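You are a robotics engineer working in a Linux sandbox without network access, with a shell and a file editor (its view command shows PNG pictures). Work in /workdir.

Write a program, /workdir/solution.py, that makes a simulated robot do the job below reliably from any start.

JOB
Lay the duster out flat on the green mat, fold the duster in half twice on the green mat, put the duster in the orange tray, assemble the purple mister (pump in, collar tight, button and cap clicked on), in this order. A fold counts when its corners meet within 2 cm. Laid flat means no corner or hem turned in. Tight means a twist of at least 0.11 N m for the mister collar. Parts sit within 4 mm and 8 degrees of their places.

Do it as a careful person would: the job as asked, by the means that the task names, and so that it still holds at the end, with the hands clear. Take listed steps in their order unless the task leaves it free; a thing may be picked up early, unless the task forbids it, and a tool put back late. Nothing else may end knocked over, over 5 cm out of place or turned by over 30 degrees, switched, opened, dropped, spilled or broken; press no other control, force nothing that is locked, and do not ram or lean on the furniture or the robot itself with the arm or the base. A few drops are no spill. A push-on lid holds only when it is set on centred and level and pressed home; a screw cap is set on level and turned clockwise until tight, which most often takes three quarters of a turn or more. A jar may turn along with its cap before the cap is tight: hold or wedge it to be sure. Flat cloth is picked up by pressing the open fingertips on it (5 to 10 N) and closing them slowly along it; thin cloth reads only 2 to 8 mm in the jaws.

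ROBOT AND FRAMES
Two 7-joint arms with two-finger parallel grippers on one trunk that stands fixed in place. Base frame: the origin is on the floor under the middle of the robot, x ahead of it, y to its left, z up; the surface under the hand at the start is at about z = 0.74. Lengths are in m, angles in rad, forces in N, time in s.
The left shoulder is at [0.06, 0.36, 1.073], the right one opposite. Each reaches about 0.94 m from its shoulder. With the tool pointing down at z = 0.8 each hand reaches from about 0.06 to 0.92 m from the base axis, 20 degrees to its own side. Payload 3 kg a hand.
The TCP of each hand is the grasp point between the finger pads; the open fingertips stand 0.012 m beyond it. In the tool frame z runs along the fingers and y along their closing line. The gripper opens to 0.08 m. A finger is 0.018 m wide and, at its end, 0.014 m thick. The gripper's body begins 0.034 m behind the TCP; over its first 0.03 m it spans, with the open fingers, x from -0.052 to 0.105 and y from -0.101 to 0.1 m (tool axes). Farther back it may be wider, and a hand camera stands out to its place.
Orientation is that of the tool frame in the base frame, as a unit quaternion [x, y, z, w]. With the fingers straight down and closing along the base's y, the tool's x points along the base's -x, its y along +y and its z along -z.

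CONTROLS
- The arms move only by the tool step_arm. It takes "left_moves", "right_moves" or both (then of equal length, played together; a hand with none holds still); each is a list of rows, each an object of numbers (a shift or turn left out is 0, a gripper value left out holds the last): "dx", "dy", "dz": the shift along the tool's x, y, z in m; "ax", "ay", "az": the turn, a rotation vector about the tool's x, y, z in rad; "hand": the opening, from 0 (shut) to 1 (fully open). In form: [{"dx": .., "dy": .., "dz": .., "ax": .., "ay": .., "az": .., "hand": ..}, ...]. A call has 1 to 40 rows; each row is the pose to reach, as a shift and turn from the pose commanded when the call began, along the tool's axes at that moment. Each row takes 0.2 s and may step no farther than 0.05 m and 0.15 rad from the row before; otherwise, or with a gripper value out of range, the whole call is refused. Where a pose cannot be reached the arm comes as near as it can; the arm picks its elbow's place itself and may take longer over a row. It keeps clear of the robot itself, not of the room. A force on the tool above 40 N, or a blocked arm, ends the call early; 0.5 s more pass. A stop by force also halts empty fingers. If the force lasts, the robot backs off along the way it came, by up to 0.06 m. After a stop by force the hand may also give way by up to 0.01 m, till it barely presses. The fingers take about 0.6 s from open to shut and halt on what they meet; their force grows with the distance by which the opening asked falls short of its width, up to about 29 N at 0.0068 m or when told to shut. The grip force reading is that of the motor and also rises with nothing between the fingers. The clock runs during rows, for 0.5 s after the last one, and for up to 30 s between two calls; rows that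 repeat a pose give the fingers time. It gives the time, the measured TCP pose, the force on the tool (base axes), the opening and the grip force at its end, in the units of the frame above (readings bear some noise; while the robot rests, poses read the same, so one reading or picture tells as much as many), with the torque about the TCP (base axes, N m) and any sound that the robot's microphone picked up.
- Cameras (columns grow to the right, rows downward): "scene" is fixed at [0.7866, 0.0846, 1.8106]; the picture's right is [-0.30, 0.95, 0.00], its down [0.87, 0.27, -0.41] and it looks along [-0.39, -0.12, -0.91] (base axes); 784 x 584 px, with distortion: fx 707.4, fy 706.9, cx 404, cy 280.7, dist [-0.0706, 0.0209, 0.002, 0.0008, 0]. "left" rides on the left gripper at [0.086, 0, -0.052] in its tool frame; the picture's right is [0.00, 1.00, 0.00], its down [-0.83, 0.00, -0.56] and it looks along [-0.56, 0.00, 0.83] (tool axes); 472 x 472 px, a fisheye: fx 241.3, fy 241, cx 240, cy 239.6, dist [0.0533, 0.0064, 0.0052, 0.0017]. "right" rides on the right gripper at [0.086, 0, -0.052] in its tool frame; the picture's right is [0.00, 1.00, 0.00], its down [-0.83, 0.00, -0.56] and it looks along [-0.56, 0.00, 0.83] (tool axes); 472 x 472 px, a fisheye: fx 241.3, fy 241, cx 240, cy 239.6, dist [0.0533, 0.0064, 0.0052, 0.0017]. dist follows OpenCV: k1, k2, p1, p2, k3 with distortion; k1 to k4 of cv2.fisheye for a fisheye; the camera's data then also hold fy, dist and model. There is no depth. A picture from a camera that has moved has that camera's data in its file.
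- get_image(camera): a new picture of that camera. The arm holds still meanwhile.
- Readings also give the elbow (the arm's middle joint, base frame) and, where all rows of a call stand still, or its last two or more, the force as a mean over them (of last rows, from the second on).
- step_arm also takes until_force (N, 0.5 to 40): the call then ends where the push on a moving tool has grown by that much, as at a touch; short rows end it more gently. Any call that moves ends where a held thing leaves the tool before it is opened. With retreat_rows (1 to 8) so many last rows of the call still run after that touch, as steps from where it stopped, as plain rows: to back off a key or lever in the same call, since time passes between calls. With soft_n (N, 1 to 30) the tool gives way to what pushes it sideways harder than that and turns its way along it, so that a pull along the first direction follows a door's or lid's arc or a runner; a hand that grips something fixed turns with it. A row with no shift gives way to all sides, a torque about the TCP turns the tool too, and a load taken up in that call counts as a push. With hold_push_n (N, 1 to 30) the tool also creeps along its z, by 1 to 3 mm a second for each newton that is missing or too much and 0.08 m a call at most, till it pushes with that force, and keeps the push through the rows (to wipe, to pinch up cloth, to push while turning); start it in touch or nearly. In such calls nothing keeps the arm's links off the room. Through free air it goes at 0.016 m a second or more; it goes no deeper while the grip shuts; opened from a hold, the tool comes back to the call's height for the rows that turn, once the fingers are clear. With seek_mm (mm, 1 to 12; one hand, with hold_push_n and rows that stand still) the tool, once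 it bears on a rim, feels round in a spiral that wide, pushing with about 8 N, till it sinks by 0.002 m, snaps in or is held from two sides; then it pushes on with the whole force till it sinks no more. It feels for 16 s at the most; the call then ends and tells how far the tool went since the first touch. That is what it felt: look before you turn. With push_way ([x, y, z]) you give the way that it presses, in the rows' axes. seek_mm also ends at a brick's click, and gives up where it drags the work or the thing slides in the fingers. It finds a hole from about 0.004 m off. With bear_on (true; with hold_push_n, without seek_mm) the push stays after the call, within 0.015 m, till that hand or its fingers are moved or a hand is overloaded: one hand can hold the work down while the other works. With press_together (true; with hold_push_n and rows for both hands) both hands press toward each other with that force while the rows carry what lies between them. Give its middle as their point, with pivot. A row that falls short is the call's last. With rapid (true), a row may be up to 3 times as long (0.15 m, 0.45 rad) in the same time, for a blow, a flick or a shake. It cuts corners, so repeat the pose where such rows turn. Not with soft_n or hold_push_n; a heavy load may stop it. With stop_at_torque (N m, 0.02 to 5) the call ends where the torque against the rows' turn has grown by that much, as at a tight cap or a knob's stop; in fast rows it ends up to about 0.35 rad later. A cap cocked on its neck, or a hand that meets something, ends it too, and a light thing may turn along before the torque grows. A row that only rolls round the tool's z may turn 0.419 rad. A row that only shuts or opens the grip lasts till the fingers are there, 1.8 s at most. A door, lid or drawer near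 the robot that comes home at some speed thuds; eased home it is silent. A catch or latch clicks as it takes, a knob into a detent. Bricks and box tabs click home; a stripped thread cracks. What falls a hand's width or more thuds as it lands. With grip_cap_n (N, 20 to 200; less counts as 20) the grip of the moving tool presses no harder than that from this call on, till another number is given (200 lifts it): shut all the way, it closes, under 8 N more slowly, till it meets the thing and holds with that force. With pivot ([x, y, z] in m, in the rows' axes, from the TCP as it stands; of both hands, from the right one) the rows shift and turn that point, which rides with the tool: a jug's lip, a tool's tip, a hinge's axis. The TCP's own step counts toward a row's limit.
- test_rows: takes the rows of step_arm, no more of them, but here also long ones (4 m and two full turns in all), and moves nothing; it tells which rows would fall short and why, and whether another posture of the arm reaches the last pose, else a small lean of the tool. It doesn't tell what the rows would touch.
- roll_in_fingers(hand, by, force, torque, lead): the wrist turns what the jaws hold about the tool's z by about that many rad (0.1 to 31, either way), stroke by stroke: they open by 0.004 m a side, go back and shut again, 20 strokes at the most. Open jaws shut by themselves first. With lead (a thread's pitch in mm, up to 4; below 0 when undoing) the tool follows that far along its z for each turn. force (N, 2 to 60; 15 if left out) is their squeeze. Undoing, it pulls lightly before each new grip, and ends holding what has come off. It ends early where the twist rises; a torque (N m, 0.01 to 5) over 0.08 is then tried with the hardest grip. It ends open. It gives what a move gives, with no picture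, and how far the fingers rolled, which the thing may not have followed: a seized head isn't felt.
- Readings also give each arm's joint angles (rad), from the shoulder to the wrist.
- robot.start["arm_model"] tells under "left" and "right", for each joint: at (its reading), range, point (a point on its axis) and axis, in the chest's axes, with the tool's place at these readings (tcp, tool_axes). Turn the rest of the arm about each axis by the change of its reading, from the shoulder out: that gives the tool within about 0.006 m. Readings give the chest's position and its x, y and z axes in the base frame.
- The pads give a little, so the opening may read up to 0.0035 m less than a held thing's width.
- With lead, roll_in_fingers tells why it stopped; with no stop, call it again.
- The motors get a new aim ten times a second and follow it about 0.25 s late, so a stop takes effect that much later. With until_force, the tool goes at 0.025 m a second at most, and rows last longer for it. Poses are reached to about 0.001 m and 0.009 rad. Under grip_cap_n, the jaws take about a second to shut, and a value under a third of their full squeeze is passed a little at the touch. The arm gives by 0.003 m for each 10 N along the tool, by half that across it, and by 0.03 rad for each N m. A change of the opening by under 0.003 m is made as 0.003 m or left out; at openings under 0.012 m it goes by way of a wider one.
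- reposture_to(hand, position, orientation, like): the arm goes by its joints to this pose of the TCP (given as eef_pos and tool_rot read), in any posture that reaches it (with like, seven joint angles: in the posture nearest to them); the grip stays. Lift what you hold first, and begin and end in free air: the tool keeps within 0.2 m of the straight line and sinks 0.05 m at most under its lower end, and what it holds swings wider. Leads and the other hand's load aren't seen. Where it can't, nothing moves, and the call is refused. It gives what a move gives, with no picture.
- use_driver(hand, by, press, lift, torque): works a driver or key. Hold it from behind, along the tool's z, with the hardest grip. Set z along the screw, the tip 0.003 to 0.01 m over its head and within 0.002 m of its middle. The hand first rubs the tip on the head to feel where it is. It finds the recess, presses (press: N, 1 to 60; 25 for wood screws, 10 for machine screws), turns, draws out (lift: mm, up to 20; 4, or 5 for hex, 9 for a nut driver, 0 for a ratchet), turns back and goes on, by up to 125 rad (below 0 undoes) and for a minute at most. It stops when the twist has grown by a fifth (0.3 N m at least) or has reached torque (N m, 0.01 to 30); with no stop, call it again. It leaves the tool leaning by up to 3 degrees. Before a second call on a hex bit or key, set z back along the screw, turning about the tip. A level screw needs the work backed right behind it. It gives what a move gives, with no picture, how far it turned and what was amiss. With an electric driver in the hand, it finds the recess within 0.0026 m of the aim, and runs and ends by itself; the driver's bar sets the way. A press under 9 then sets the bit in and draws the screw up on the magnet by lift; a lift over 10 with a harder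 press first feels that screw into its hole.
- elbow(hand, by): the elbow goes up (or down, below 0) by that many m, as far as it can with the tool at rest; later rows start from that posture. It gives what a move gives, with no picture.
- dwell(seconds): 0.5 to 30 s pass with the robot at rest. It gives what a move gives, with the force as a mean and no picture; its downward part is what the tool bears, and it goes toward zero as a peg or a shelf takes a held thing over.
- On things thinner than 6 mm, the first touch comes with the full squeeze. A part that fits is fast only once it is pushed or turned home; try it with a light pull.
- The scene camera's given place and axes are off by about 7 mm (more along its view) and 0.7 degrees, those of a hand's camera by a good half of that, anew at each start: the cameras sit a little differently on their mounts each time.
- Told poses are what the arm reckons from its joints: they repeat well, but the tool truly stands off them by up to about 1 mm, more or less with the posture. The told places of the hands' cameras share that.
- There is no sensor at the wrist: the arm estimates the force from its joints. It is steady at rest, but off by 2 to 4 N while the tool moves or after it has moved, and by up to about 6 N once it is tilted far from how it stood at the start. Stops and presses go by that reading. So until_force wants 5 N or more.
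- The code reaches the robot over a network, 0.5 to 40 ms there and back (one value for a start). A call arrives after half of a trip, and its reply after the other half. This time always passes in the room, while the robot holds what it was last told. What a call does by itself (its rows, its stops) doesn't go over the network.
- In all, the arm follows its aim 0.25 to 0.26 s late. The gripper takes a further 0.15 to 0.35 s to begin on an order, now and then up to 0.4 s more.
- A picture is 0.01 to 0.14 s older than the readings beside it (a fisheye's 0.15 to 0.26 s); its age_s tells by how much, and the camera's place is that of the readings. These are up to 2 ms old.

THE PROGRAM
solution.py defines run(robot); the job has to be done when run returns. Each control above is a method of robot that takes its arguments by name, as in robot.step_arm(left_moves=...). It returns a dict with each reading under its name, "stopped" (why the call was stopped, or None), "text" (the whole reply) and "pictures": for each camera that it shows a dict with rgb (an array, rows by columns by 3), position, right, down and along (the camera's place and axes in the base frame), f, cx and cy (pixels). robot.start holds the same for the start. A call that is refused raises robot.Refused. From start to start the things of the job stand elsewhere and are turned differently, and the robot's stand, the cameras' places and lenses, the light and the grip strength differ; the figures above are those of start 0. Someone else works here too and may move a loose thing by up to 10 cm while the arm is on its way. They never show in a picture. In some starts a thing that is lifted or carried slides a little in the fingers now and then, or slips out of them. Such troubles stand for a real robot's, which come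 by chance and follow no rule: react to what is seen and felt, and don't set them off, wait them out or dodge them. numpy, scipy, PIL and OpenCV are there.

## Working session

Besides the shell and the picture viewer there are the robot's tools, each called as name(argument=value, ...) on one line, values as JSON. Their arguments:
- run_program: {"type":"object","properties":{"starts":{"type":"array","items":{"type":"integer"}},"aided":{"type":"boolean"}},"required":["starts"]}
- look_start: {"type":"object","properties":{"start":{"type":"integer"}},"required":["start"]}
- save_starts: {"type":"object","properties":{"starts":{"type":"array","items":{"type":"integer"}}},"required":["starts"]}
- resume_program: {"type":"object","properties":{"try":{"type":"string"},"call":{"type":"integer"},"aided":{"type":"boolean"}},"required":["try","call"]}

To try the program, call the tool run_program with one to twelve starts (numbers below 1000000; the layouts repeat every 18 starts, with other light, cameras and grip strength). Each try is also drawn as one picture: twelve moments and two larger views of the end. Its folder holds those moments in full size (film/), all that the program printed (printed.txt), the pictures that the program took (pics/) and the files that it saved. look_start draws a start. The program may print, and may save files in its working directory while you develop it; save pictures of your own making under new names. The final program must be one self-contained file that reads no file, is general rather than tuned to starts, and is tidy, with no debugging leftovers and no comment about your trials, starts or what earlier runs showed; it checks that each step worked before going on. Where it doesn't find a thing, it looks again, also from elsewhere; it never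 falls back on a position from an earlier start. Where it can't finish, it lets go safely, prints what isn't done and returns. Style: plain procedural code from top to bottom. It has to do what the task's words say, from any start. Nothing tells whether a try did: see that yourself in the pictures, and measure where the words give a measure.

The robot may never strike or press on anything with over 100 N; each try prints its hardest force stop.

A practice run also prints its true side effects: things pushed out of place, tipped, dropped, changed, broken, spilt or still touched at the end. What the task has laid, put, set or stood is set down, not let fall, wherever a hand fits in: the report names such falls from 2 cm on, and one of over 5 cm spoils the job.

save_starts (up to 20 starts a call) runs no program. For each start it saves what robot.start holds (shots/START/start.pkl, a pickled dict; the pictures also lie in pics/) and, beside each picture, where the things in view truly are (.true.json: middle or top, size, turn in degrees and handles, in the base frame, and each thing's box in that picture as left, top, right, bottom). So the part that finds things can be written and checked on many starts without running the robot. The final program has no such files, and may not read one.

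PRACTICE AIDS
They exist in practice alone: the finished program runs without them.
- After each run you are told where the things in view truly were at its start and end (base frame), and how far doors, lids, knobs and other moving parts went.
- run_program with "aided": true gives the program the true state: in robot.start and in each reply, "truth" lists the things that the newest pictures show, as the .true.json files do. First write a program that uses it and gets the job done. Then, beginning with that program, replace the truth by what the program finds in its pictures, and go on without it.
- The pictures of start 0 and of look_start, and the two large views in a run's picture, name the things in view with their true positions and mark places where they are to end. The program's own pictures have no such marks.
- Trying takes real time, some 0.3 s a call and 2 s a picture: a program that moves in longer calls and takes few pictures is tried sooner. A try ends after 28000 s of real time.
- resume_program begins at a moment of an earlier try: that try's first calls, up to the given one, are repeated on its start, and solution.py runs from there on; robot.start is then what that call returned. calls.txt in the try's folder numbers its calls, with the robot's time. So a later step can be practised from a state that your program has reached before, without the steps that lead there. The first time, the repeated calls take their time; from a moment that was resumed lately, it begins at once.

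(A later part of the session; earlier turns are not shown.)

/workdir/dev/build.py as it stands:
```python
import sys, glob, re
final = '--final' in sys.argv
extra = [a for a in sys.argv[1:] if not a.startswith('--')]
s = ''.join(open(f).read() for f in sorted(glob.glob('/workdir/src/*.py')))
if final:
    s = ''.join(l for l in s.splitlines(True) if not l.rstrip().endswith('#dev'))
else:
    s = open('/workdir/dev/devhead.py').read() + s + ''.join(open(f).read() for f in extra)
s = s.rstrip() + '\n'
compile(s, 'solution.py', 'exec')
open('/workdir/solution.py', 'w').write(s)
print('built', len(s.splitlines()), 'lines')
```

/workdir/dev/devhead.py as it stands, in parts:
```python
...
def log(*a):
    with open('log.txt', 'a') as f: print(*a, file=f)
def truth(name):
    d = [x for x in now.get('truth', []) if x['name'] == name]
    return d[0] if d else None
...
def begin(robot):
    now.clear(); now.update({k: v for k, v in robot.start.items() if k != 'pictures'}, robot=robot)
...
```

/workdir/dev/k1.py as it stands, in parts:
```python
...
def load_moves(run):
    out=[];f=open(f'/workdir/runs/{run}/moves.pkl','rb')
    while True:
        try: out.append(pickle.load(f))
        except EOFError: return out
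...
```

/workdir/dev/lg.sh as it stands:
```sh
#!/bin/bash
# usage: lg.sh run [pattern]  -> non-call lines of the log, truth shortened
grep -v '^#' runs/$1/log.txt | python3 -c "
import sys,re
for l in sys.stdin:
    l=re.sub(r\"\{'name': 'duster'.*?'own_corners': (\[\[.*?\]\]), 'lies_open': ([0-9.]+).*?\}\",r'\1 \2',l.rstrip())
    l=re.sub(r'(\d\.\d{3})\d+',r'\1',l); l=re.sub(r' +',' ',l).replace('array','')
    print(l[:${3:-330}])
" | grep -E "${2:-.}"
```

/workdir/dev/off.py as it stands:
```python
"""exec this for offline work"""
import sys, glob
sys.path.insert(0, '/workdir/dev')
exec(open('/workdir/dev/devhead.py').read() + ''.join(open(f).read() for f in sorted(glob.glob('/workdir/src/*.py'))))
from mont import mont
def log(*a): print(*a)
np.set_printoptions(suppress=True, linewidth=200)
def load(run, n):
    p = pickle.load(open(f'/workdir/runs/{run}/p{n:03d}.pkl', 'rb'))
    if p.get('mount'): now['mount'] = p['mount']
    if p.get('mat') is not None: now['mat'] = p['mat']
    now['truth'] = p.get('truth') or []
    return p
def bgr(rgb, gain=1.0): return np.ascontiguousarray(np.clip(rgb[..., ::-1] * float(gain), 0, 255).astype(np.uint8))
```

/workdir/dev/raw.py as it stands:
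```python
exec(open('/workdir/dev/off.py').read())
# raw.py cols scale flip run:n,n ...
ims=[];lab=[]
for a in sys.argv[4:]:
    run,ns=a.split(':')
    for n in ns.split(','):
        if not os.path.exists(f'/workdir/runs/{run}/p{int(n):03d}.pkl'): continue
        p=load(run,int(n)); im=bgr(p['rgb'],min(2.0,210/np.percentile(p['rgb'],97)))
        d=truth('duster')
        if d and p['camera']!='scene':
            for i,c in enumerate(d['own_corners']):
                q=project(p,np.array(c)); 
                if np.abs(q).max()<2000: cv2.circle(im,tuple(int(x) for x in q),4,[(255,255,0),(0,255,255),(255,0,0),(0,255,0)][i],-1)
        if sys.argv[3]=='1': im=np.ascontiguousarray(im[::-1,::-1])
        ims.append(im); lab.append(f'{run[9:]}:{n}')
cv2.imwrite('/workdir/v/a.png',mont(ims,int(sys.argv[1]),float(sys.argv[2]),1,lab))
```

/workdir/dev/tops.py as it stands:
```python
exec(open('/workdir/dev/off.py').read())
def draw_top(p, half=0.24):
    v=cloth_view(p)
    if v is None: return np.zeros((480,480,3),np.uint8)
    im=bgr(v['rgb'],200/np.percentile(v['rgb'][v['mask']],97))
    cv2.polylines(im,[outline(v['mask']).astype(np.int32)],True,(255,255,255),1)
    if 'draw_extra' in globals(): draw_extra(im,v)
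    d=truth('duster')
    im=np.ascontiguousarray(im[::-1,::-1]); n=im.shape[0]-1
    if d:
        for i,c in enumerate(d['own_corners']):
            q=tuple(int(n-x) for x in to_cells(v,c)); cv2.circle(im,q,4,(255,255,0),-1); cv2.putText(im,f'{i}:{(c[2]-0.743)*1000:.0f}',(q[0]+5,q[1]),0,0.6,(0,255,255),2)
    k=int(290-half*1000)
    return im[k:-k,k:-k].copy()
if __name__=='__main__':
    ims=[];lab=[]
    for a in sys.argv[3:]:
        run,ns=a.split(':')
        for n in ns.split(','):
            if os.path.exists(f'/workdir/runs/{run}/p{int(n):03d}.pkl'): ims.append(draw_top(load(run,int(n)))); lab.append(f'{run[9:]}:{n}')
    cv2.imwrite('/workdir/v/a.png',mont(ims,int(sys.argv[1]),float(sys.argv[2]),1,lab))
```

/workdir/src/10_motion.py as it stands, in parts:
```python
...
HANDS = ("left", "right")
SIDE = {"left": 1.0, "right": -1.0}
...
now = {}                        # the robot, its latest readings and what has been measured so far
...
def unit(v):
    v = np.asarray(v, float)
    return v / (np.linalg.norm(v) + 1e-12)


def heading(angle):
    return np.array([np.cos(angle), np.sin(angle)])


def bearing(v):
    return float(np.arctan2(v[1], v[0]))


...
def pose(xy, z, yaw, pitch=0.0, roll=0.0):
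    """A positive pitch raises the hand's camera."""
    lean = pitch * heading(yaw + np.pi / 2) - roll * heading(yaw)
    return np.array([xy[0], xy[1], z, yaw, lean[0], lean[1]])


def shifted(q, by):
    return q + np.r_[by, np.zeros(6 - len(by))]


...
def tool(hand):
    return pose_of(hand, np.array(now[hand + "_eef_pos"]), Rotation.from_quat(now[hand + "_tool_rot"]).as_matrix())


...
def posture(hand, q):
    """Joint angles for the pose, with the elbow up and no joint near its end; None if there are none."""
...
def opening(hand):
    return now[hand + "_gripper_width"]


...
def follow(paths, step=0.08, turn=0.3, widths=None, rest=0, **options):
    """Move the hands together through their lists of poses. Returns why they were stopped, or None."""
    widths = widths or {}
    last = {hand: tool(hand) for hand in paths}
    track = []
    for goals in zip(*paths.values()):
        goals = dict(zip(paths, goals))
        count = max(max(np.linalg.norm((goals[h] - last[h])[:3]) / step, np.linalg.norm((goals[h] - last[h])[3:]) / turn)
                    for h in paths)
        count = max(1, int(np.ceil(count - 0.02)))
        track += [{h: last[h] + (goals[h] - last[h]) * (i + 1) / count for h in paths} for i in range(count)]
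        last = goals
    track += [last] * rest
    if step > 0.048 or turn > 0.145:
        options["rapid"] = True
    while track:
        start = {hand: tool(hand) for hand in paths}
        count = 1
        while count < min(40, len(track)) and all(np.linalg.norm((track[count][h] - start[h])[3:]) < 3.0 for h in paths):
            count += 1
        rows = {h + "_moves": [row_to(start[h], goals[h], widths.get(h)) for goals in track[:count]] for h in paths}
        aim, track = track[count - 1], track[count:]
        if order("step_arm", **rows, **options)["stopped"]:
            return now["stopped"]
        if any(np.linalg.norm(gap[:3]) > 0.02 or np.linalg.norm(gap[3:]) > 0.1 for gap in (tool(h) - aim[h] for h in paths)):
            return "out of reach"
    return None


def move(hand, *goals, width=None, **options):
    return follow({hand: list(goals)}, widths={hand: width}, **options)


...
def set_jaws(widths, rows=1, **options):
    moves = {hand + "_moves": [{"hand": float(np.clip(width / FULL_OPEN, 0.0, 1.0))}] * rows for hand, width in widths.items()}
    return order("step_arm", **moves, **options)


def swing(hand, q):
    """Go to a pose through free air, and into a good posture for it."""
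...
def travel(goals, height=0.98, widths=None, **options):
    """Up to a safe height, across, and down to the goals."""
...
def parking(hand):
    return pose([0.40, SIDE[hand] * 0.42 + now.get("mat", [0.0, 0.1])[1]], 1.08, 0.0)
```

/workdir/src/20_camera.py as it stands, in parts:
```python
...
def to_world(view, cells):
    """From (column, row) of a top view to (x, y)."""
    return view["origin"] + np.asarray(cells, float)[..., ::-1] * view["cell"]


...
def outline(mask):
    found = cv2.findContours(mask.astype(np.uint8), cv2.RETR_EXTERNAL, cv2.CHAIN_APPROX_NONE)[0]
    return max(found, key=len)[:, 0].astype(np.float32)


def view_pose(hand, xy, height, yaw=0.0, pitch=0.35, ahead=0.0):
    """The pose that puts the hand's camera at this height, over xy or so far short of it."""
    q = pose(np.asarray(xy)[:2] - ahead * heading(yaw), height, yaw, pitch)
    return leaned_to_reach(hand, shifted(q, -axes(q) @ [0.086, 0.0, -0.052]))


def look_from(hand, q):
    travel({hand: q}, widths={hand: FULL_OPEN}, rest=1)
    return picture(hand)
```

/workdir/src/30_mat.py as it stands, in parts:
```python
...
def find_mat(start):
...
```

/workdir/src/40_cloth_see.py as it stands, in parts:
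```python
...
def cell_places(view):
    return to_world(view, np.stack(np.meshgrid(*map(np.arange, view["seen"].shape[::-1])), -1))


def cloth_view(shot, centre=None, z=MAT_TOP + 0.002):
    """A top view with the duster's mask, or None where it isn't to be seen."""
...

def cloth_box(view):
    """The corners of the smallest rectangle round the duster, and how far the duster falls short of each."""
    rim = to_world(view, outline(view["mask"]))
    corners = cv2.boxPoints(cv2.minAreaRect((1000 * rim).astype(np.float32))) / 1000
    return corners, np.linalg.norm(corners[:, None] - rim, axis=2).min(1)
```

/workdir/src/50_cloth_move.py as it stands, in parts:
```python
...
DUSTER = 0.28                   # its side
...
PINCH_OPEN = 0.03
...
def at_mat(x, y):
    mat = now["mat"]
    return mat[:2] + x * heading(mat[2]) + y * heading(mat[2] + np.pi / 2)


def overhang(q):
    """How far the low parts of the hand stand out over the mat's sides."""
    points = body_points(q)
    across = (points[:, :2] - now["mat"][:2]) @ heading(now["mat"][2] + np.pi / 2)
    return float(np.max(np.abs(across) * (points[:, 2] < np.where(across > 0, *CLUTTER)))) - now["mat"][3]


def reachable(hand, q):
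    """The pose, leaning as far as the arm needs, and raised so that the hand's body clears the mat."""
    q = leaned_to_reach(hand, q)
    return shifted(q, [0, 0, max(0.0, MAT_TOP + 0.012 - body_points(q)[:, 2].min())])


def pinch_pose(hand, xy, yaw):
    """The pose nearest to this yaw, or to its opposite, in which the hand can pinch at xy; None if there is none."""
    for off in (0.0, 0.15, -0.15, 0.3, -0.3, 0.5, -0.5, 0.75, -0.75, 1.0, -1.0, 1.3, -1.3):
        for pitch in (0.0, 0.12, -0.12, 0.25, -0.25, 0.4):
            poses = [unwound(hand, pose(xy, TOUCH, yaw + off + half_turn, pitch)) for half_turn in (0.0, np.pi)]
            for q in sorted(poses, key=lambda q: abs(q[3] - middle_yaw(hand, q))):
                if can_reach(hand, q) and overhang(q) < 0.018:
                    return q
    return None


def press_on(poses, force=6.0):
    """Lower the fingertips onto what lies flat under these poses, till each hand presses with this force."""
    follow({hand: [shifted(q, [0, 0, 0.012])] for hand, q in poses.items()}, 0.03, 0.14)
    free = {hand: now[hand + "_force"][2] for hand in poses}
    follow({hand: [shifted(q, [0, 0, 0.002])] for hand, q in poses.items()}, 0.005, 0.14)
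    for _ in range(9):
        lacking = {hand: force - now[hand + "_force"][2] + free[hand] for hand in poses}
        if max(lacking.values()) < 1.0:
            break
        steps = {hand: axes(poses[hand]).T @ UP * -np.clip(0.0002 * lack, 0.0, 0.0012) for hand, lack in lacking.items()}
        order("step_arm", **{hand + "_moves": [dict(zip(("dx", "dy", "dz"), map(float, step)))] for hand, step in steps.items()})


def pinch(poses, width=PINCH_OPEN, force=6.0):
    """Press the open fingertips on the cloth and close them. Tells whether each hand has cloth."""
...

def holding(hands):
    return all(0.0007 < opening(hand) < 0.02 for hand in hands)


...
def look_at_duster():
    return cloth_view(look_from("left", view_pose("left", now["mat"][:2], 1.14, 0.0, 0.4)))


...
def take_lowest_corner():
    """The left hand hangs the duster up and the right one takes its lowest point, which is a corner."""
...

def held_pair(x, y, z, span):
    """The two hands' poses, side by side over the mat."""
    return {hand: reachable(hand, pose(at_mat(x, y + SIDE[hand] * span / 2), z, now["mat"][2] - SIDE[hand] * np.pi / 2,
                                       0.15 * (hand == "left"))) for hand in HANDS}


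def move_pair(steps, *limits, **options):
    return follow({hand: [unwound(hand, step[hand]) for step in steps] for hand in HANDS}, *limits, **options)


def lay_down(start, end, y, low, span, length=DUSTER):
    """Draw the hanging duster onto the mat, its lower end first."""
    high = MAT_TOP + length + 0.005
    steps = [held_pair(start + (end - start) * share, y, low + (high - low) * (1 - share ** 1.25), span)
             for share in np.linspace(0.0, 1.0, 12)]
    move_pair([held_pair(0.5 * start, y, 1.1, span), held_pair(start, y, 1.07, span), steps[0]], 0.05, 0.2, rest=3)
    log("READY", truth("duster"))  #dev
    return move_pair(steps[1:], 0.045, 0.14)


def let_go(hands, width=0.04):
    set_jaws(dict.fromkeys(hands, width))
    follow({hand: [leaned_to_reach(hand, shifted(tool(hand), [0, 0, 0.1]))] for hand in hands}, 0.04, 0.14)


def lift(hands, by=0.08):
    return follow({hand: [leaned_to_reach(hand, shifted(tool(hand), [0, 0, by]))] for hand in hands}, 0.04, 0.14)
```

resume_program(try="012_start3", call=107, aided=true)

```text
start 3: the program ran to its end; ended at 227 s after 69 calls; force stops 4, the hardest at 40 N; side effects: none; picture: runs/014_start3/film.png
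truly, at the start (base frame, m): duster middle [0.55, 0.068, 0.763], its own corners [[0.5, 0.029, 0.744], [0.46, 0.098, 0.768], [0.653, 0.126, 0.744], [0.625, 0.016, 0.745]], 29% lying open; green mat top [0.525, 0.118, 0.743], turned 90.0 degrees; duster tray top [0.664, -0.215, 0.744], turned -89.0 degrees; mister pump middle [0.459, -0.285, 0.817], turned -90.0 degrees; mister collar middle [0.439, -0.21, 0.76], turned 63.0 degrees; spray button middle [0.328, -0.19, 0.748], turned 148.0 degrees; mister cap middle [0.324, -0.269, 0.755], turned 111.0 degrees; coriander pot middle [0.535, -0.375, 0.767], turned 90.0 degrees; cumin pot middle [0.615, -0.375, 0.767], turned 90.0 degrees; spice spoon middle [0.686, -0.38, 0.779], turned -90.0 degrees; salt pot middle [0.455, -0.375, 0.767], turned 90.0 degrees; chilli pot middle [0.535, -0.457, 0.767], turned 90.0 degrees; spice spoon middle [0.686, -0.45, 0.779], turned -90.0 degrees; pepper pot middle [0.455, -0.457, 0.767], turned 90.0 degrees; blue tape gun middle [0.518, 0.384, 0.769], turned 0.0 degrees; mister bottle middle [0.44, -0.138, 0.81], turned -90.0 degrees
truly, at the end (base frame, m): duster middle [0.452, 0.176, 0.753], its own corners [[0.529, 0.196, 0.763], [0.408, 0.041, 0.759], [0.575, 0.135, 0.745], [0.457, 0.313, 0.744]], 33% lying open; green mat top [0.525, 0.118, 0.743], turned 90.0 degrees; mister collar middle [0.439, -0.21, 0.76], turned 63.0 degrees; spray button middle [0.328, -0.19, 0.748], turned 148.0 degrees; mister cap middle [0.324, -0.269, 0.755], turned 111.0 degrees; mister bottle middle [0.44, -0.138, 0.81], turned -90.0 degrees; mister board middle [0.425, -0.2, 0.786], turned -90.0 degrees; orange tray middle [0.664, -0.215, 0.757], turned -89.0 degrees; blue tape gun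 middle [0.518, 0.384, 0.769], turned 0.0 degrees; spice spoon middle [0.686, -0.38, 0.779], turned -90.0 degrees; turmeric pot middle [0.375, -0.375, 0.767], turned 90.0 degrees
truly, parts that move: brown carton right wall turns from 90 (shut) to 0 (open) degrees: 2 at the start, 2 to 2 on the way, 2 at the end; brown carton right top flap turns from 90 (shut) to 0 (open) degrees: -0 at the start, -0 to -0 on the way, -0 at the end; brown carton right bottom flap turns from 90 (shut) to 0 (open) degrees: -0 at the start, -0 to -0 on the way, -0 at the end; brown carton back wall turns from 90 (shut) to 0 (open) degrees: 178 at the start, 178 to 178 on the way, 178 at the end; brown carton back top flap turns from 90 (shut) to 0 (open) degrees: 0 at the start, 0 to 0 on the way, 0 at the end; brown carton back bottom flap turns from 90 (shut) to 0 (open) degrees: 0 at the start, 0 to 0 on the way, 0 at the end
```

```bash
cd /workdir; dev/lg.sh 014_start3 . 250;  grep '^#' runs/014_start3/log.txt | sed 's/J\[[^]]*\]//' | sed -n 24,36p | cut -c1-120; python3 dev/raw.py 4 0.7 1 014_start3:1,2,3,4
```

```text
TEST double 0.03 3 | z 0.758 0.5 -> 0.758 -0.2 dt 5.5 w 0.002 0.002 closed [[-4.0, 10.0, 4.0], [0.0, 0.0, 0.0]] lifted [[-3.0, 6.0, 90.0], [0.0, 0.0, 0.0]]
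TEST double 0.03 6 | z 0.757 12.5 -> 0.757 -0.3 dt 1.6 w 0.005 0.005 closed [[0.0, 6.0, 5.0], [-1.0, -2.0, 0.0]] lifted [[1.0, 7.0, 95.0], [-1.0, -2.0, 0.0]]
TEST double 0.045 6 | z 0.757 12.3 -> 0.757 5.5 dt 2.2 w 0.004 0.004 closed [[2.0, 0.0, 6.0], [-1.0, 1.0, 0.0]] lifted [[1.0, -1.0, 94.0], [-31.0, -5.0, 20.0]]
TEST double 0.045 10 | z 0.757 14.8 -> 0.757 0.1 dt 0.9 w 0.025 0.0 closed [[1.0, 6.0, 1.0], [0.0, 1.0, 0.0]] lifted [[2.0, 1.0, 11.0], [0.0, 1.0, 0.0]]
#24 t=177.9 (2s)  n1  L [0.4785, 0.1633, 0.7584] [-0.11, -0.0, 0.0] F[-0.2, 0.7, -0.8] w0.0306  
#25 t=178.6 (3s)  n1  L [0.4785, 0.1633, 0.7579] [-0.11, -0.0, 0.0] F[-0.9, 1.0, 0.7] w0.0306  
#26 t=180.2 (4s)  n1  L [0.4787, 0.1633, 0.7571] [-0.11, 0.0, 0.0] F[-0.2, 0.7, 2.3] w0.0291  
#27 t=180.9 (2s)  n1  L [0.4787, 0.1633, 0.7571] [-0.11, 0.0, 0.0] F[0.0, 0.8, 2.2] w0.0291  
#28 t=181.6 (2s)  n1  L [0.4788, 0.1632, 0.757] [-0.11, 0.0, 0.0] F[-5.6, 2.1, 12.5] w0.029  
#29 t=183.2 (5s)  n1  L [0.4778, 0.1627, 0.7572] [-0.11, 0.0, 0.0] F[0.0, -2.7, -0.3] w0.005  | stops so far: 1, the har
#30 t=184.5 (4s)  n4  L [0.4779, 0.163, 0.8465] [-0.11, -0.0, -0.0] F[-1.1, -1.6, -2.7] w0.005  | stops so far: 1, the h
#31 image right -> p002
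#32 t=185.7 (4s)  n3  L [0.4781, 0.1635, 0.7575] [-0.11, -0.0, -0.0] F[-1.3, -0.6, -0.3] w0.005  | stops so far: 1, the 
#33 t=186.8 (3s)  n1  L [0.4782, 0.1636, 0.7575] [-0.11, -0.0, -0.0] F[-1.0, -2.5, -0.6] w0.0349  | stops so far: 1, the
#34 t=187.6 (1s)  n1  L [0.4785, 0.1638, 0.8072] [-0.11, -0.0, -0.0] F[0.1, -0.1, -2.1] w0.0349  | stops so far: 1, the 
#35 t=188.7 (2s)  n3  L [0.4826, 0.1675, 0.8076] [-0.09, -0.0, 0.0] F[-2.3, -1.0, -0.3] w0.045  | stops so far: 1, the h
#36 t=189.6 (1s)  n2  L [0.4821, 0.1677, 0.7687] [-0.1, 0.01, 0.0] F[-0.2, -0.2, 0.0] w0.045  | stops so far: 1, the har
```

View /workdir/v/a.png

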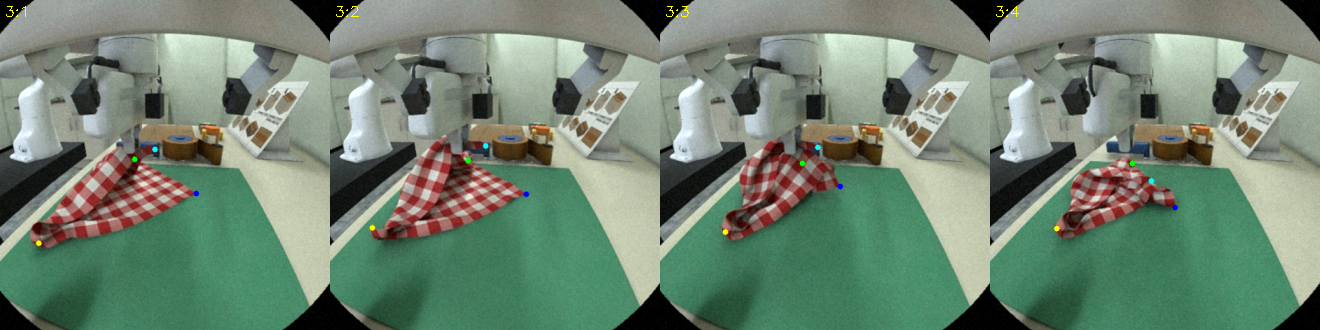

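```bash
cd /workdir
for r in 013 014; do grep -h 'stopped in\|^TEST' runs/${r}_start3/log.txt | sed 's/J\[[^]]*\]//; s/stops so far: //; s/(left hand): the force on the tool passed its limit//; s/(the readings are from after the stop)//; s/\(^TEST [a-z]* [0-9.]* [0-9]*\).*/\1/' | cut -c1-230 | awk '{ if ($1=="TEST") printf "%s; ", $0; else print "\n"$0 }'; done; python3 - <<'E'
exec(open('/workdir/dev/k1.py').read().split("if __name__")[0])
for c,a,r in load_moves('014_start3'):
    if r.get('stopped'): print(r['stopped'])
E
```

```text
TEST apex 0.03 7; TEST hem 0.03 7; 
#26 t=188.9 (4s)  n5 {'hold_push_n': 7} L [0.4348, 0.1424, 0.7577] [-0.0, -0.0, -0.0] F[1.3, -1.3, 3.3] w0.0298  | 1, the hardest at 40 N stopped in row 4  at 40 N ; the commanded pose is now the measured one
TEST double 0.03 7; TEST apex 0.03 11; TEST hem 0.03 11; 
#50 t=233.2 (4s)  n5 {'hold_push_n': 11} L [0.4428, 0.202, 0.7581] [-0.0, -0.0, -0.0] F[1.3, -0.6, 0.4] w0.0294  | 2, the hardest at 40 N stopped in row 3  at 40 N ; the commanded pose is now the measured one

#51 t=234.6 (5s)  n2 {'hold_push_n': 11} L [0.4433, 0.2019, 0.7581] [0.0, 0.0, -0.0] F[-0.2, -0.3, -1.1] w0.0099  | 3, the hardest at 40 N stopped in row 2  at 40 N ; the commanded pose is now the measured one
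TEST double 0.03 11; TEST apex 0.045 7; TEST hem 0.045 7; TEST double 0.045 7; 
#82 t=290.8 (5s)  n5 {'hold_push_n': 11} L [0.5547, 0.1873, 0.7576] [0.11, 0.0, 0.0] F[-1.8, 0.0, 0.8] w0.045  | 4, the hardest at 40 N stopped in row 5  at 40 N ; the commanded pose is now the measured one
TEST apex 0.045 11; TEST hem 0.045 11; 
#98 t=319.1 (8s)  n5 {'hold_push_n': 11} L [0.4781, 0.1995, 0.7587] [0.0, -0.01, -0.0] F[-1.3, 1.9, -1.3] w0.0448  | 5, the hardest at 40 N stopped in row 5  at 40 N ; the commanded pose is now the measured one

#99 t=321.3 (8s)  n2 {'hold_push_n': 11} L [0.4783, 0.1992, 0.7583] [0.0, -0.01, -0.0] F[0.1, 1.0, 0.3] w0.003  | 6, the hardest at 40 N stopped in row 2  at 40 N ; the commanded pose is now the measured one
TEST double 0.045 11; TEST double 0.03 3; 
#29 t=183.2 (5s)  n1  L [0.4778, 0.1627, 0.7572] [-0.11, 0.0, 0.0] F[0.0, -2.7, -0.3] w0.005  | 1, the hardest at 40 N stopped in row 1  at 40 N ; the commanded pose is now the measured one
TEST double 0.03 6; 
#42 t=194.3 (3s)  n1  L [0.4814, 0.1673, 0.7573] [-0.09, 0.0, -0.0] F[-1.3, -1.1, -1.0] w0.045  | 2, the hardest at 40 N stopped in row 1  at 40 N ; the commanded pose is now the measured one
TEST double 0.045 6; 
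#57 t=214.0 (4s)  n1  L [0.4859, 0.1715, 0.7574] [-0.05, -0.0, -0.0] F[0.8, 0.6, -0.3] w0.0453  | 3, the hardest at 40 N stopped in row 1  at 40 N ; the commanded pose is now the measured one

#60 t=216.5 (4s)  n1  L [0.4864, 0.1717, 0.7575] [-0.05, -0.0, -0.0] F[-1.3, -2.8, 0.1] w0.0253  | 4, the hardest at 40 N stopped in row 1  at 40 N ; the commanded pose is now the measured one
TEST double 0.045 10; stopped in row 1 (left hand): the force on the tool passed its limit at 40 N (the readings are from after the stop); the commanded pose is now the measured one
stopped in row 1 (left hand): the force on the tool passed its limit at 40 N (the readings are from after the stop); the commanded pose is now the measured one
stopped in row 1 (left hand): the force on the tool passed its limit at 40 N (the readings are from after the stop); the commanded pose is now the measured one
stopped in row 1 (left hand): the force on the tool passed its limit at 40 N (the readings are from after the stop); the commanded pose is now the measured one
```

```bash
cd /workdir && python3 - <<'E'
import json
d=json.load(open('shots/15/pics/000_scene.true.json')); d=d if isinstance(d,list) else d['things']
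print([x for x in d if 'tape' in x['name']])
s=open('src/50_cloth_move.py').read()
a=s.index('def press_on'); b=s.index('def holding')
s=s[:a]+'''def pinch(poses, heights, width=PINCH_OPEN):
    """Set the open fingertips on the cloth and close them, at each of these heights in turn till all hands have cloth."""
    if travel({hand: shifted(q, [0, 0, 0.06]) for hand, q in poses.items()}, widths=dict.fromkeys(poses, width)):
        return False
    for height in heights:
        empty = [hand for hand in poses if not holding([hand])]
        if not empty:
            break
        follow({hand: [shifted(poses[hand], [0, 0, 0.014])] for hand in empty}, 0.03, 0.14)
        if any(opening(hand) < width - 0.003 for hand in empty):
            set_jaws(dict.fromkeys(empty, width))
        follow({hand: [shifted(poses[hand], [0, 0, 0.005]), shifted(poses[hand], [0, 0, height])] for hand in empty}, 0.004, 0.14)
        if set_jaws(dict.fromkeys(empty, 0.0))["stopped"]:
            set_jaws(dict.fromkeys(empty, 0.0))
        log("PINCH", height, [(hand, tool(hand)[2].round(4), opening(hand), now[hand + "_force"][2]) for hand in empty])  #dev
    return holding(poses)


'''+s[b:]
s=s.replace("return all(0.0007 < opening(hand) < 0.02 for hand in hands)","return all(0.0009 < opening(hand) < 0.02 for hand in hands)")
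s=s.replace('''def held_pair(x, y, z, span):
    """The two hands' poses, side by side over the mat."""
    return {hand: reachable(hand, pose(at_mat(x, y + SIDE[hand] * span / 2), z, now["mat"][2] - SIDE[hand] * np.pi / 2,
                                       0.15 * (hand == "left"))) for hand in HANDS}''','''def held_pair(x, y, z, span, turn=np.pi / 2):
    """The two hands' poses, side by side over the mat."""
    return {hand: reachable(hand, pose(at_mat(x, y + SIDE[hand] * span / 2), z, now["mat"][2] - SIDE[hand] * turn)) for hand in HANDS}''')
s=s.replace("def lay_down(start, end, y, low, span, length=DUSTER):","def lay_down(start, end, y, low, span, length=DUSTER, turn=np.pi / 2):")
s=s.replace("(1 - share ** 1.25), span)","(1 - share ** 1.25), span, turn)").replace("held_pair(0.5 * start, y, 1.1, span), held_pair(start, y, 1.07, span)","held_pair(0.5 * start, y, 1.1, span, turn), held_pair(start, y, 1.07, span, turn)")
s=s.replace("overhang(q) < 0.018","overhang(q) < 0.022")
open('src/50_cloth_move.py','w').write(s)
s=open('src/40_cloth_see.py').read()
s=s.replace('def cloth_box','''def cloth_tip(view, way):
    """The point of the outline that lies farthest this way, and the way from there into the cloth."""
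    rim = to_world(view, outline(view["mask"]))
    tip = rim[np.argmax(rim @ way)]
    cloth = cell_places(view)[view["mask"]] - tip
    return tip, unit(cloth[np.linalg.norm(cloth, axis=1) < 0.045].mean(0))


def cloth_box''')
open('src/40_cloth_see.py','w').write(s)
E
cat > dev/e10.py <<'E'
LIGHT=(0.002,0.001,0.0,-0.001); FIRM=(-0.001,-0.002)
def open_out(v, attempt):
    dist=ndimage.distance_transform_edt(v['mask'])*v['cell']
    ring=cell_places(v)[np.abs(dist-0.024)<0.001]
    c=cell_places(v)[v['mask']].mean(0)
    xy=ring[np.argmax((ring-c)@heading([2.2,1.0,3.3,0.2][attempt%4]))]
    q=pinch_pose('left',xy,bearing(c-xy))
    if q is None or not pinch({'left':q},LIGHT):
        log('MISS P'); let_go(['left']); return
    if not take_lowest_corner():
        log('MISS C'); travel({'right':parking('right')})
        move('left',pose(at_mat(0,0),1.15,-1.0),pose(at_mat(-0.05,0),0.82,-1.0)); let_go(['left']); return
    span=np.clip(np.linalg.norm(tool('left')[:3]-tool('right')[:3]),0.22,0.3)
    move_pair([held_pair(-0.02,span/2-0.11,1.15,span)],0.05,0.2)
    lay_down(0.14,-0.14,span/2-0.11,0.8,span,0.26)
    let_go(['left'])
    v=cloth_view(look_from('left',view_pose('left',at_mat(0.0,0.09),1.14,-0.3,0.4)))
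    tip,inward=cloth_tip(v,heading(0))
    log('APEX',now['npic'],tip,inward,np.linalg.norm(tip-tool('right')[:2]),truth('duster'))
    q=pinch_pose('left',tip+0.032*inward,bearing(inward)+np.pi)
    ok=pinch({'left':q},LIGHT); log('D',ok,opening('left'),q)
    lift(HANDS,0.1)
    lay_down(-0.19,0.12,0.0,0.775,0.235)
    log('HELD',opening('left'),opening('right'))
    let_go(HANDS)

def near_corners(v):
    pair={h:cloth_tip(v,heading(SIDE[h]*0.75*np.pi)) for h in HANDS}
    gap=pair['left'][0]-pair['right'][0]
    ok=abs(np.linalg.norm(gap)-DUSTER)<0.035 and v['mask'].sum()*1e-6>0.7*DUSTER**2
    return pair if ok else None

def run(robot):
    begin(robot)
    find_mat(robot.start)
    passes=0
    for attempt in range(6):
        travel({'right':parking('right')})
        v=look_at_duster()
        box,short=cloth_box(v)
        log('LOOK',now['npic'],'call',now['calls'],v['mask'].sum(),np.linalg.norm(box-np.roll(box,1,0),axis=1)[:2],short,truth('duster'))
        pair=near_corners(v)
        qs=pair and {h:pinch_pose(h,t+0.03*i,bearing(i)) for h,(t,i) in pair.items()}
        if pair and passes<2 and all(q is not None for q in qs.values()):
            passes+=1
            ok=pinch(qs,FIRM); log('PAIR',ok,opening('left'),opening('right'),qs,truth('duster'))
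            lift(HANDS,0.1)
            lay_down(0.16,-0.155,0.0,0.759,DUSTER-0.042,turn=0.83)
            log('LOW',truth('duster'))
            let_go(HANDS)
        elif pair and passes==2: break
        else: open_out(v,attempt)
E
python3 dev/build.py dev/e10.py
```

```text
[{'name': 'blue tape gun', 'centre': [0.569, 0.283, 0.769], 'size': [0.307, 0.125, 0.058], 'yaw': 0.0, 'tilt': 0, 'foot_top_z': [0.74, 0.798], 'handles': [[0.475, 0.266, 0.769]], 'box': [529, 81, 656, 213]}]
built 768 lines
```

run_program(starts=[3,10,14,7], aided=true)

```text
start 3: the program ran to its end; ended at 396 s after 257 calls; force stops 1, the hardest at 40 N; side effects: none; picture: runs/015_start3/film.png
truly, at the start (base frame, m): duster middle [0.55, 0.068, 0.763], its own corners [[0.5, 0.029, 0.744], [0.46, 0.098, 0.768], [0.653, 0.126, 0.744], [0.625, 0.016, 0.745]], 29% lying open; green mat top [0.525, 0.118, 0.743], turned 90.0 degrees; duster tray top [0.664, -0.215, 0.744], turned -89.0 degrees; mister pump middle [0.459, -0.285, 0.817], turned -90.0 degrees; mister collar middle [0.439, -0.21, 0.76], turned 63.0 degrees; spray button middle [0.328, -0.19, 0.748], turned 148.0 degrees; mister cap middle [0.324, -0.269, 0.755], turned 111.0 degrees; coriander pot middle [0.535, -0.375, 0.767], turned 90.0 degrees; cumin pot middle [0.615, -0.375, 0.767], turned 90.0 degrees; spice spoon middle [0.686, -0.38, 0.779], turned -90.0 degrees; salt pot middle [0.455, -0.375, 0.767], turned 90.0 degrees; chilli pot middle [0.535, -0.457, 0.767], turned 90.0 degrees; spice spoon middle [0.686, -0.45, 0.779], turned -90.0 degrees; pepper pot middle [0.455, -0.457, 0.767], turned 90.0 degrees; blue tape gun middle [0.518, 0.384, 0.769], turned 0.0 degrees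; mister bottle middle [0.44, -0.138, 0.81], turned -90.0 degrees
truly, at the end (base frame, m): duster middle [0.5, 0.111, 0.76], its own corners [[0.517, 0.146, 0.748], [0.541, 0.063, 0.745], [0.494, 0.181, 0.753], [0.484, 0.123, 0.778]], 21% lying open; green mat top [0.525, 0.118, 0.743], turned 90.0 degrees; duster tray top [0.664, -0.215, 0.744], turned -89.0 degrees; mister pump middle [0.459, -0.285, 0.817], turned -90.0 degrees; mister collar middle [0.439, -0.21, 0.76], turned 63.0 degrees; spray button middle [0.328, -0.19, 0.748], turned 148.0 degrees; mister cap middle [0.324, -0.269, 0.755], turned 111.0 degrees; mister bottle middle [0.44, -0.138, 0.81], turned -90.0 degrees; blue tape gun middle [0.518, 0.384, 0.769], turned 0.0 degrees; turmeric pot middle [0.375, -0.375, 0.767], turned 90.0 degrees; salt pot middle [0.455, -0.375, 0.767], turned 90.0 degrees; mister board middle [0.425, -0.2, 0.786], turned -90.0 degrees; coriander pot middle [0.535, -0.375, 0.767], turned 90.0 degrees; cardamom pot middle [0.375, -0.457, 0.767], turned 90.0 degrees; pepper pot middle [0.455, -0.457, 0.767], turned 90.0 degrees; chilli pot middle [0.535, -0.457, 0.767], turned 90.0 degrees
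truly, parts that move: brown carton back bottom flap turns from 90 (shut) to 0 (open) degrees: 0 at the start, 0 to 0 on the way, 0 at the end; brown carton right bottom flap turns from 90 (shut) to 0 (open) degrees: -0 at the start, -0 to -0 on the way, -0 at the end; brown carton back wall turns from 90 (shut) to 0 (open) degrees: 178 at the start, 178 to 178 on the way, 178 at the end; brown carton right wall turns from 90 (shut) to 0 (open) degrees: 2 at the start, 2 to 2 on the way, 2 at the end; brown carton back top flap turns from 90 (shut) to 0 (open) degrees: 0 at the start, 0 to 0 on the way, 0 at the end; brown carton front bottom flap turns from 90 (shut) to 0 (open) degrees: 0 at the start, 0 to 0 on the way, 0 at the end; brown carton left bottom flap turns from 90 (shut) to 0 (open) degrees: 0 at the start, 0 to 0 on the way, 0 at the end

start 10: the program ran to its end; ended at 203 s after 134 calls; force stops 0; side effects: none; picture: runs/015_start10/film.png
truly, at the start (base frame, m): duster middle [0.635, 0.169, 0.762], its own corners [[0.618, 0.105, 0.744], [0.552, 0.165, 0.764], [0.706, 0.226, 0.744], [0.696, 0.092, 0.744]], 24% lying open; green mat top [0.625, 0.168, 0.743], turned 90.0 degrees; duster tray top [0.742, -0.175, 0.744], turned -91.0 degrees; mister pump middle [0.559, -0.235, 0.817], turned -90.0 degrees; mister collar middle [0.459, -0.232, 0.76], turned 168.0 degrees; spray button middle [0.49, -0.187, 0.756], turned 165.0 degrees; mister cap middle [0.458, -0.07, 0.762], turned -25.0 degrees; coriander pot middle [0.635, -0.325, 0.767], turned 90.0 degrees; salt pot middle [0.555, -0.325, 0.767], turned 90.0 degrees; chilli pot middle [0.635, -0.407, 0.767], turned 90.0 degrees; pepper pot middle [0.555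, -0.407, 0.767], turned 90.0 degrees; cumin pot middle [0.715, -0.325, 0.767], turned 90.0 degrees; turmeric pot middle [0.475, -0.325, 0.767], turned 90.0 degrees; cardamom pot middle [0.475, -0.407, 0.767], turned 90.0 degrees; spice spoon middle [0.786, -0.33, 0.779], turned -90.0 degrees; spice spoon middle [0.786, -0.4, 0.779], turned -90.0 degrees
truly, at the end (base frame, m): duster middle [0.574, 0.141, 0.748], its own corners [[0.641, 0.044, 0.744], [0.5, 0.032, 0.744], [0.45, 0.301, 0.763], [0.737, 0.248, 0.744]], 73% lying open; green mat top [0.625, 0.168, 0.743], turned 90.0 degrees; duster tray top [0.742, -0.175, 0.744], turned -91.0 degrees; mister pump middle [0.559, -0.235, 0.817], turned -90.0 degrees; mister collar middle [0.459, -0.232, 0.76], turned 168.0 degrees; spray button middle [0.49, -0.187, 0.756], turned 165.0 degrees; mister cap middle [0.458, -0.07, 0.762], turned -25.0 degrees; turmeric pot middle [0.475, -0.325, 0.767], turned 90.0 degrees; mister bottle middle [0.54, -0.088, 0.81], turned -90.0 degrees; salt pot middle [0.555, -0.325, 0.767], turned 90.0 degrees; cardamom pot middle [0.475, -0.407, 0.767], turned 90.0 degrees; mister board middle [0.525, -0.15, 0.786], turned -90.0 degrees; pepper pot middle [0.555, -0.407, 0.767], turned 90.0 degrees; blue tape gun middle [0.618, 0.434, 0.769], turned 0.0 degrees; coriander pot middle [0.635, -0.325, 0.767], turned 90.0 degrees; chilli pot middle [0.635, -0.407, 0.767], turned 90.0 degrees
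truly, parts that move: brown carton back bottom flap turns from 90 (shut) to 0 (open) degrees: 0 at the start, 0 to 0 on the way, 0 at the end; brown carton right bottom flap turns from 90 (shut) to 0 (open) degrees: -0 at the start, -0 to -0 on the way, -0 at the end; brown carton back wall turns from 90 (shut) to 0 (open) degrees: 178 at the start, 178 to 178 on the way, 178 at the end; brown carton right wall turns from 90 (shut) to 0 (open) degrees: 2 at the start, 2 to 2 on the way, 2 at the end; brown carton front bottom flap turns from 90 (shut) to 0 (open) degrees: 0 at the start, 0 to 0 on the way, 0 at the end; brown carton left bottom flap turns from 90 (shut) to 0 (open) degrees: 0 at the start, 0 to 0 on the way, 0 at the end; brown carton back top flap turns from 90 (shut) to 0 (open) degrees: 0 at the start, 0 to 0 on the way, 0 at the end

start 14: the program ran to its end; ended at 461 s after 278 calls; force stops 0; side effects: none; picture: runs/015_start14/film.png
truly, at the start (base frame, m): duster middle [0.725, 0.136, 0.764], its own corners [[0.666, 0.111, 0.747], [0.678, 0.19, 0.758], [0.837, 0.152, 0.744], [0.772, 0.101, 0.745]], 22% lying open; green mat top [0.675, 0.118, 0.743], turned 90.0 degrees; duster tray top [0.789, -0.217, 0.744], turned -90.0 degrees; mister pump middle [0.609, -0.285, 0.817], turned -90.0 degrees; mister collar middle [0.458, -0.26, 0.752], turned -27.0 degrees; spray button middle [0.569, -0.3, 0.756], turned -96.0 degrees; mister cap middle [0.53, -0.181, 0.762], turned -118.0 degrees; turmeric pot middle [0.525, -0.375, 0.767], turned 90.0 degrees; mister bottle middle [0.59, -0.138, 0.81], turned -90.0 degrees; salt pot middle [0.605, -0.375, 0.767], turned 90.0 degrees; mister board middle [0.575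, -0.2, 0.786], turned -90.0 degrees; cardamom pot middle [0.525, -0.457, 0.767], turned 90.0 degrees; coriander pot middle [0.685, -0.375, 0.767], turned 90.0 degrees; pepper pot middle [0.605, -0.457, 0.767], turned 90.0 degrees; blue tape gun middle [0.669, 0.383, 0.769], turned 0.0 degrees; chilli pot middle [0.685, -0.457, 0.767], turned 90.0 degrees
truly, at the end (base frame, m): duster middle [0.637, 0.026, 0.754], its own corners [[0.453, 0.065, 0.741], [0.579, 0.026, 0.755], [0.843, 0.023, 0.755], [0.617, 0.044, 0.744]], 34% lying open; green mat top [0.675, 0.118, 0.743], turned 90.0 degrees; duster tray top [0.789, -0.217, 0.744], turned -90.0 degrees; mister pump middle [0.609, -0.285, 0.817], turned -90.0 degrees; spray button middle [0.569, -0.3, 0.756], turned -96.0 degrees; mister cap middle [0.53, -0.181, 0.762], turned -118.0 degrees; blue tape gun middle [0.669, 0.383, 0.769], turned 0.0 degrees; orange tray middle [0.789, -0.217, 0.757], turned -90.0 degrees; mister bottle middle [0.59, -0.138, 0.81], turned -90.0 degrees; mango pickle tub middle [0.822, 0.517, 0.774], turned -90.0 degrees; mister board middle [0.575, -0.2, 0.786], turned -90.0 degrees; brown carton right top flap middle [0.72, 0.54, 0.744], turned to -0.0 degrees (shut 90.0, open 0.0); brown carton back top flap middle [0.724, 0.57, 0.751], turned to 0.0 degrees (shut 90.0, open 0.0); brown carton right wall middle [0.635, 0.54, 0.744], turned to 2.0 degrees (shut 90.0, open 0.0); turmeric packet middle [0.835, 0.603, 0.758], turned -93.0 degrees; brown carton back wall middle [0.635, 0.57, 0.751], turned to 178.0 degrees (shut 90.0, open 0.0)
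truly, parts that move: brown carton back bottom flap turns from 90 (shut) to 0 (open) degrees: 0 at the start, 0 to 0 on the way, 0 at the end; brown carton right bottom flap turns from 90 (shut) to 0 (open) degrees: -0 at the start, -0 to -0 on the way, -0 at the end; brown carton back wall turns from 90 (shut) to 0 (open) degrees: 178 at the start, 178 to 178 on the way, 178 at the end; brown carton right wall turns from 90 (shut) to 0 (open) degrees: 2 at the start, 2 to 2 on the way, 2 at the end; brown carton front bottom flap turns from 90 (shut) to 0 (open) degrees: 0 at the start, 0 to 0 on the way, 0 at the end; brown carton left bottom flap turns from 90 (shut) to 0 (open) degrees: 0 at the start, 0 to 0 on the way, 0 at the end; brown carton right top flap turns from 90 (shut) to 0 (open) degrees: -0 at the start, -0 to -0 on the way, -0 at the end; brown carton back top flap turns from 90 (shut) to 0 (open) degrees: 0 at the start, 0 to 0 on the way, 0 at the end

start 7: the program ran to its end; ended at 453 s after 272 calls; force stops 0; side effects: none; picture: runs/015_start7/film.png
truly, at the start (base frame, m): duster middle [0.544, 0.169, 0.76], its own corners [[0.49, 0.158, 0.746], [0.475, 0.221, 0.771], [0.642, 0.183, 0.744], [0.598, 0.096, 0.745]], 26% lying open; green mat top [0.525, 0.218, 0.743], turned 90.0 degrees; duster tray top [0.679, -0.107, 0.744], turned -81.0 degrees; mister pump middle [0.459, -0.185, 0.817], turned -90.0 degrees; mister collar middle [0.441, -0.114, 0.76], turned -69.0 degrees; spray button middle [0.326, -0.041, 0.748], turned -82.0 degrees; mister cap middle [0.494, -0.114, 0.762], turned -152.0 degrees; spice spoon middle [0.686, -0.28, 0.779], turned -90.0 degrees; orange tray middle [0.679,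 -0.107, 0.757], turned -81.0 degrees; cumin pot middle [0.615, -0.275, 0.767], turned 90.0 degrees; spice spoon middle [0.686, -0.35, 0.779], turned -90.0 degrees; coriander pot middle [0.535, -0.275, 0.767], turned 90.0 degrees; spoon rest middle [0.685, -0.315, 0.753], turned -90.0 degrees; mister bottle middle [0.44, -0.038, 0.81], turned -90.0 degrees; chilli pot middle [0.535, -0.357, 0.767], turned 90.0 degrees; salt pot middle [0.455, -0.275, 0.767], turned 90.0 degrees
truly, at the end (base frame, m): duster middle [0.552, 0.317, 0.752], its own corners [[0.586, 0.263, 0.746], [0.614, 0.398, 0.745], [0.349, 0.345, 0.753], [0.611, 0.324, 0.744]], 36% lying open; green mat top [0.525, 0.218, 0.743], turned 90.0 degrees; duster tray top [0.679, -0.107, 0.744], turned -81.0 degrees; mister pump middle [0.459, -0.185, 0.817], turned -90.0 degrees; mister collar middle [0.441, -0.114, 0.76], turned -69.0 degrees; spray button middle [0.326, -0.041, 0.748], turned -82.0 degrees; mister cap middle [0.494, -0.114, 0.762], turned -152.0 degrees; mister bottle middle [0.44, -0.038, 0.81], turned -90.0 degrees; mister board middle [0.425, -0.1, 0.786], turned -90.0 degrees; blue tape gun middle [0.518, 0.484, 0.769], turned 0.0 degrees; brown carton right bottom flap middle [0.4, 0.64, 0.744], turned to -0.0 degrees (shut 90.0, open 0.0); brown carton right wall middle [0.485, 0.64, 0.744], turned to 2.0 degrees (shut 90.0, open 0.0); brown carton back bottom flap middle [0.396, 0.67, 0.751], turned to 0.0 degrees (shut 90.0, open 0.0); brown carton back wall middle [0.485, 0.67, 0.751], turned to 178.0 degrees (shut 90.0, open 0.0); turmeric pot middle [0.375, -0.275, 0.767], turned 90.0 degrees; orange tray middle [0.679, -0.107, 0.757], turned -81.0 degrees
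truly, parts that move: brown carton back bottom flap turns from 90 (shut) to 0 (open) degrees: 0 at the start, 0 to 0 on the way, 0 at the end; brown carton right bottom flap turns from 90 (shut) to 0 (open) degrees: -0 at the start, -0 to -0 on the way, -0 at the end; brown carton back wall turns from 90 (shut) to 0 (open) degrees: 178 at the start, 178 to 178 on the way, 178 at the end; brown carton right wall turns from 90 (shut) to 0 (open) degrees: 2 at the start, 2 to 2 on the way, 2 at the end; brown carton back top flap turns from 90 (shut) to 0 (open) degrees: 0 at the start, 0 to 0 on the way, 0 at the end; brown carton front bottom flap turns from 90 (shut) to 0 (open) degrees: 0 at the start, 0 to 0 on the way, 0 at the end; brown carton left bottom flap turns from 90 (shut) to 0 (open) degrees: 0 at the start, 0 to 0 on the way, 0 at the end
```

```bash
cd /workdir; cat > dev/sumc.py <<'E'
import re,subprocess,sys
run=sys.argv[1]; a=[]; n=int(sys.argv[2])
for k in sys.argv[3:]:
    t=open(f'/workdir/runs/{run}_start{k}/log.txt').read()
    ns=re.findall(r'^(?:APEX|LOOK) (\d+)',t,re.M)[1:n+1]
    ns+=ns[-1:]*(n-len(ns))
    a.append(f'{run}_start{k}:'+','.join(ns))
    ev=[]
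    for l in t.split('\n'):
        if l.startswith('PINCH'): ev.append('p'+l.split()[1][-5:].replace('0.00','')+':'+'/'.join(x[3:] for x in re.findall(r"\), (0\.\d+),",l)))
        elif l.startswith(('MISS','D ','HELD','PAIR','REFUSED','NO POS')): ev.append(l[:18].split('[')[0].split('{')[0])
        elif 'out of reach' in l: ev.append('OOR')
        elif 'stopped in' in l: ev.append('STOP')
    print(k,' '.join(ev))
subprocess.run(['python3','dev/tops.py',str(n),str(min(0.6,2.9/n))]+a)
E
python3 dev/sumc.py 015 6 3 7 10 14
```

```text
3 p2:069 p2: p1:002 p0.0:016 D True 0.0016  HELD 0.0 0.0022 p2:035 p2:013 D True 0.0013  HELD 0.0013 0.0019 STOP p1:027/014 PAIR True 0.0027 0 p2:086 STOP MISS C p2:037 p2: p1:003 p0.0:022 D True 0.0022  HELD 0.0022 0.0019 p2:021 MISS C
7 p2:067 REFUSED left  NO POSTURE left  OOR OOR D False 0.0296  OOR HELD 0.0296 0.002 p2:026 p2: p1: p0.0:009 p1: D False 0.0  HELD 0.0 0.0023 p2:075 p2:003 p1: p0.0: p1:012 D True 0.0012  HELD 0.0014 0.002 p1:023/012 PAIR True 0.0023 0 p2:029 p2: p1:02 D True 0.002  HELD 0.002 0.002 p1:032/012 PAIR True 0.0032 0
10 p2:021 p2: p1: p0.0: p1:025 D True 0.0025  HELD 0.0019 0.0019 p1:021/ p2:032 PAIR True 0.0021 0 p1:032/034 PAIR True 0.0032 0
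14 p2:034 p2:023 D True 0.0023  HELD 0.0023 0.0021 p1:/015 p2:038 PAIR False 0.0038  p2:04 p2: p1: p0.0:002 p1:029 D True 0.0029  HELD 0.003 0.0017 p1:021/019 PAIR True 0.0021 0 p2:042 p2: p1:013 D True 0.0013  HELD 0.0 0.0021 p2:044 p2: p1: p0.0: p1: D False 0.0  HELD 0.0 0.0019
```

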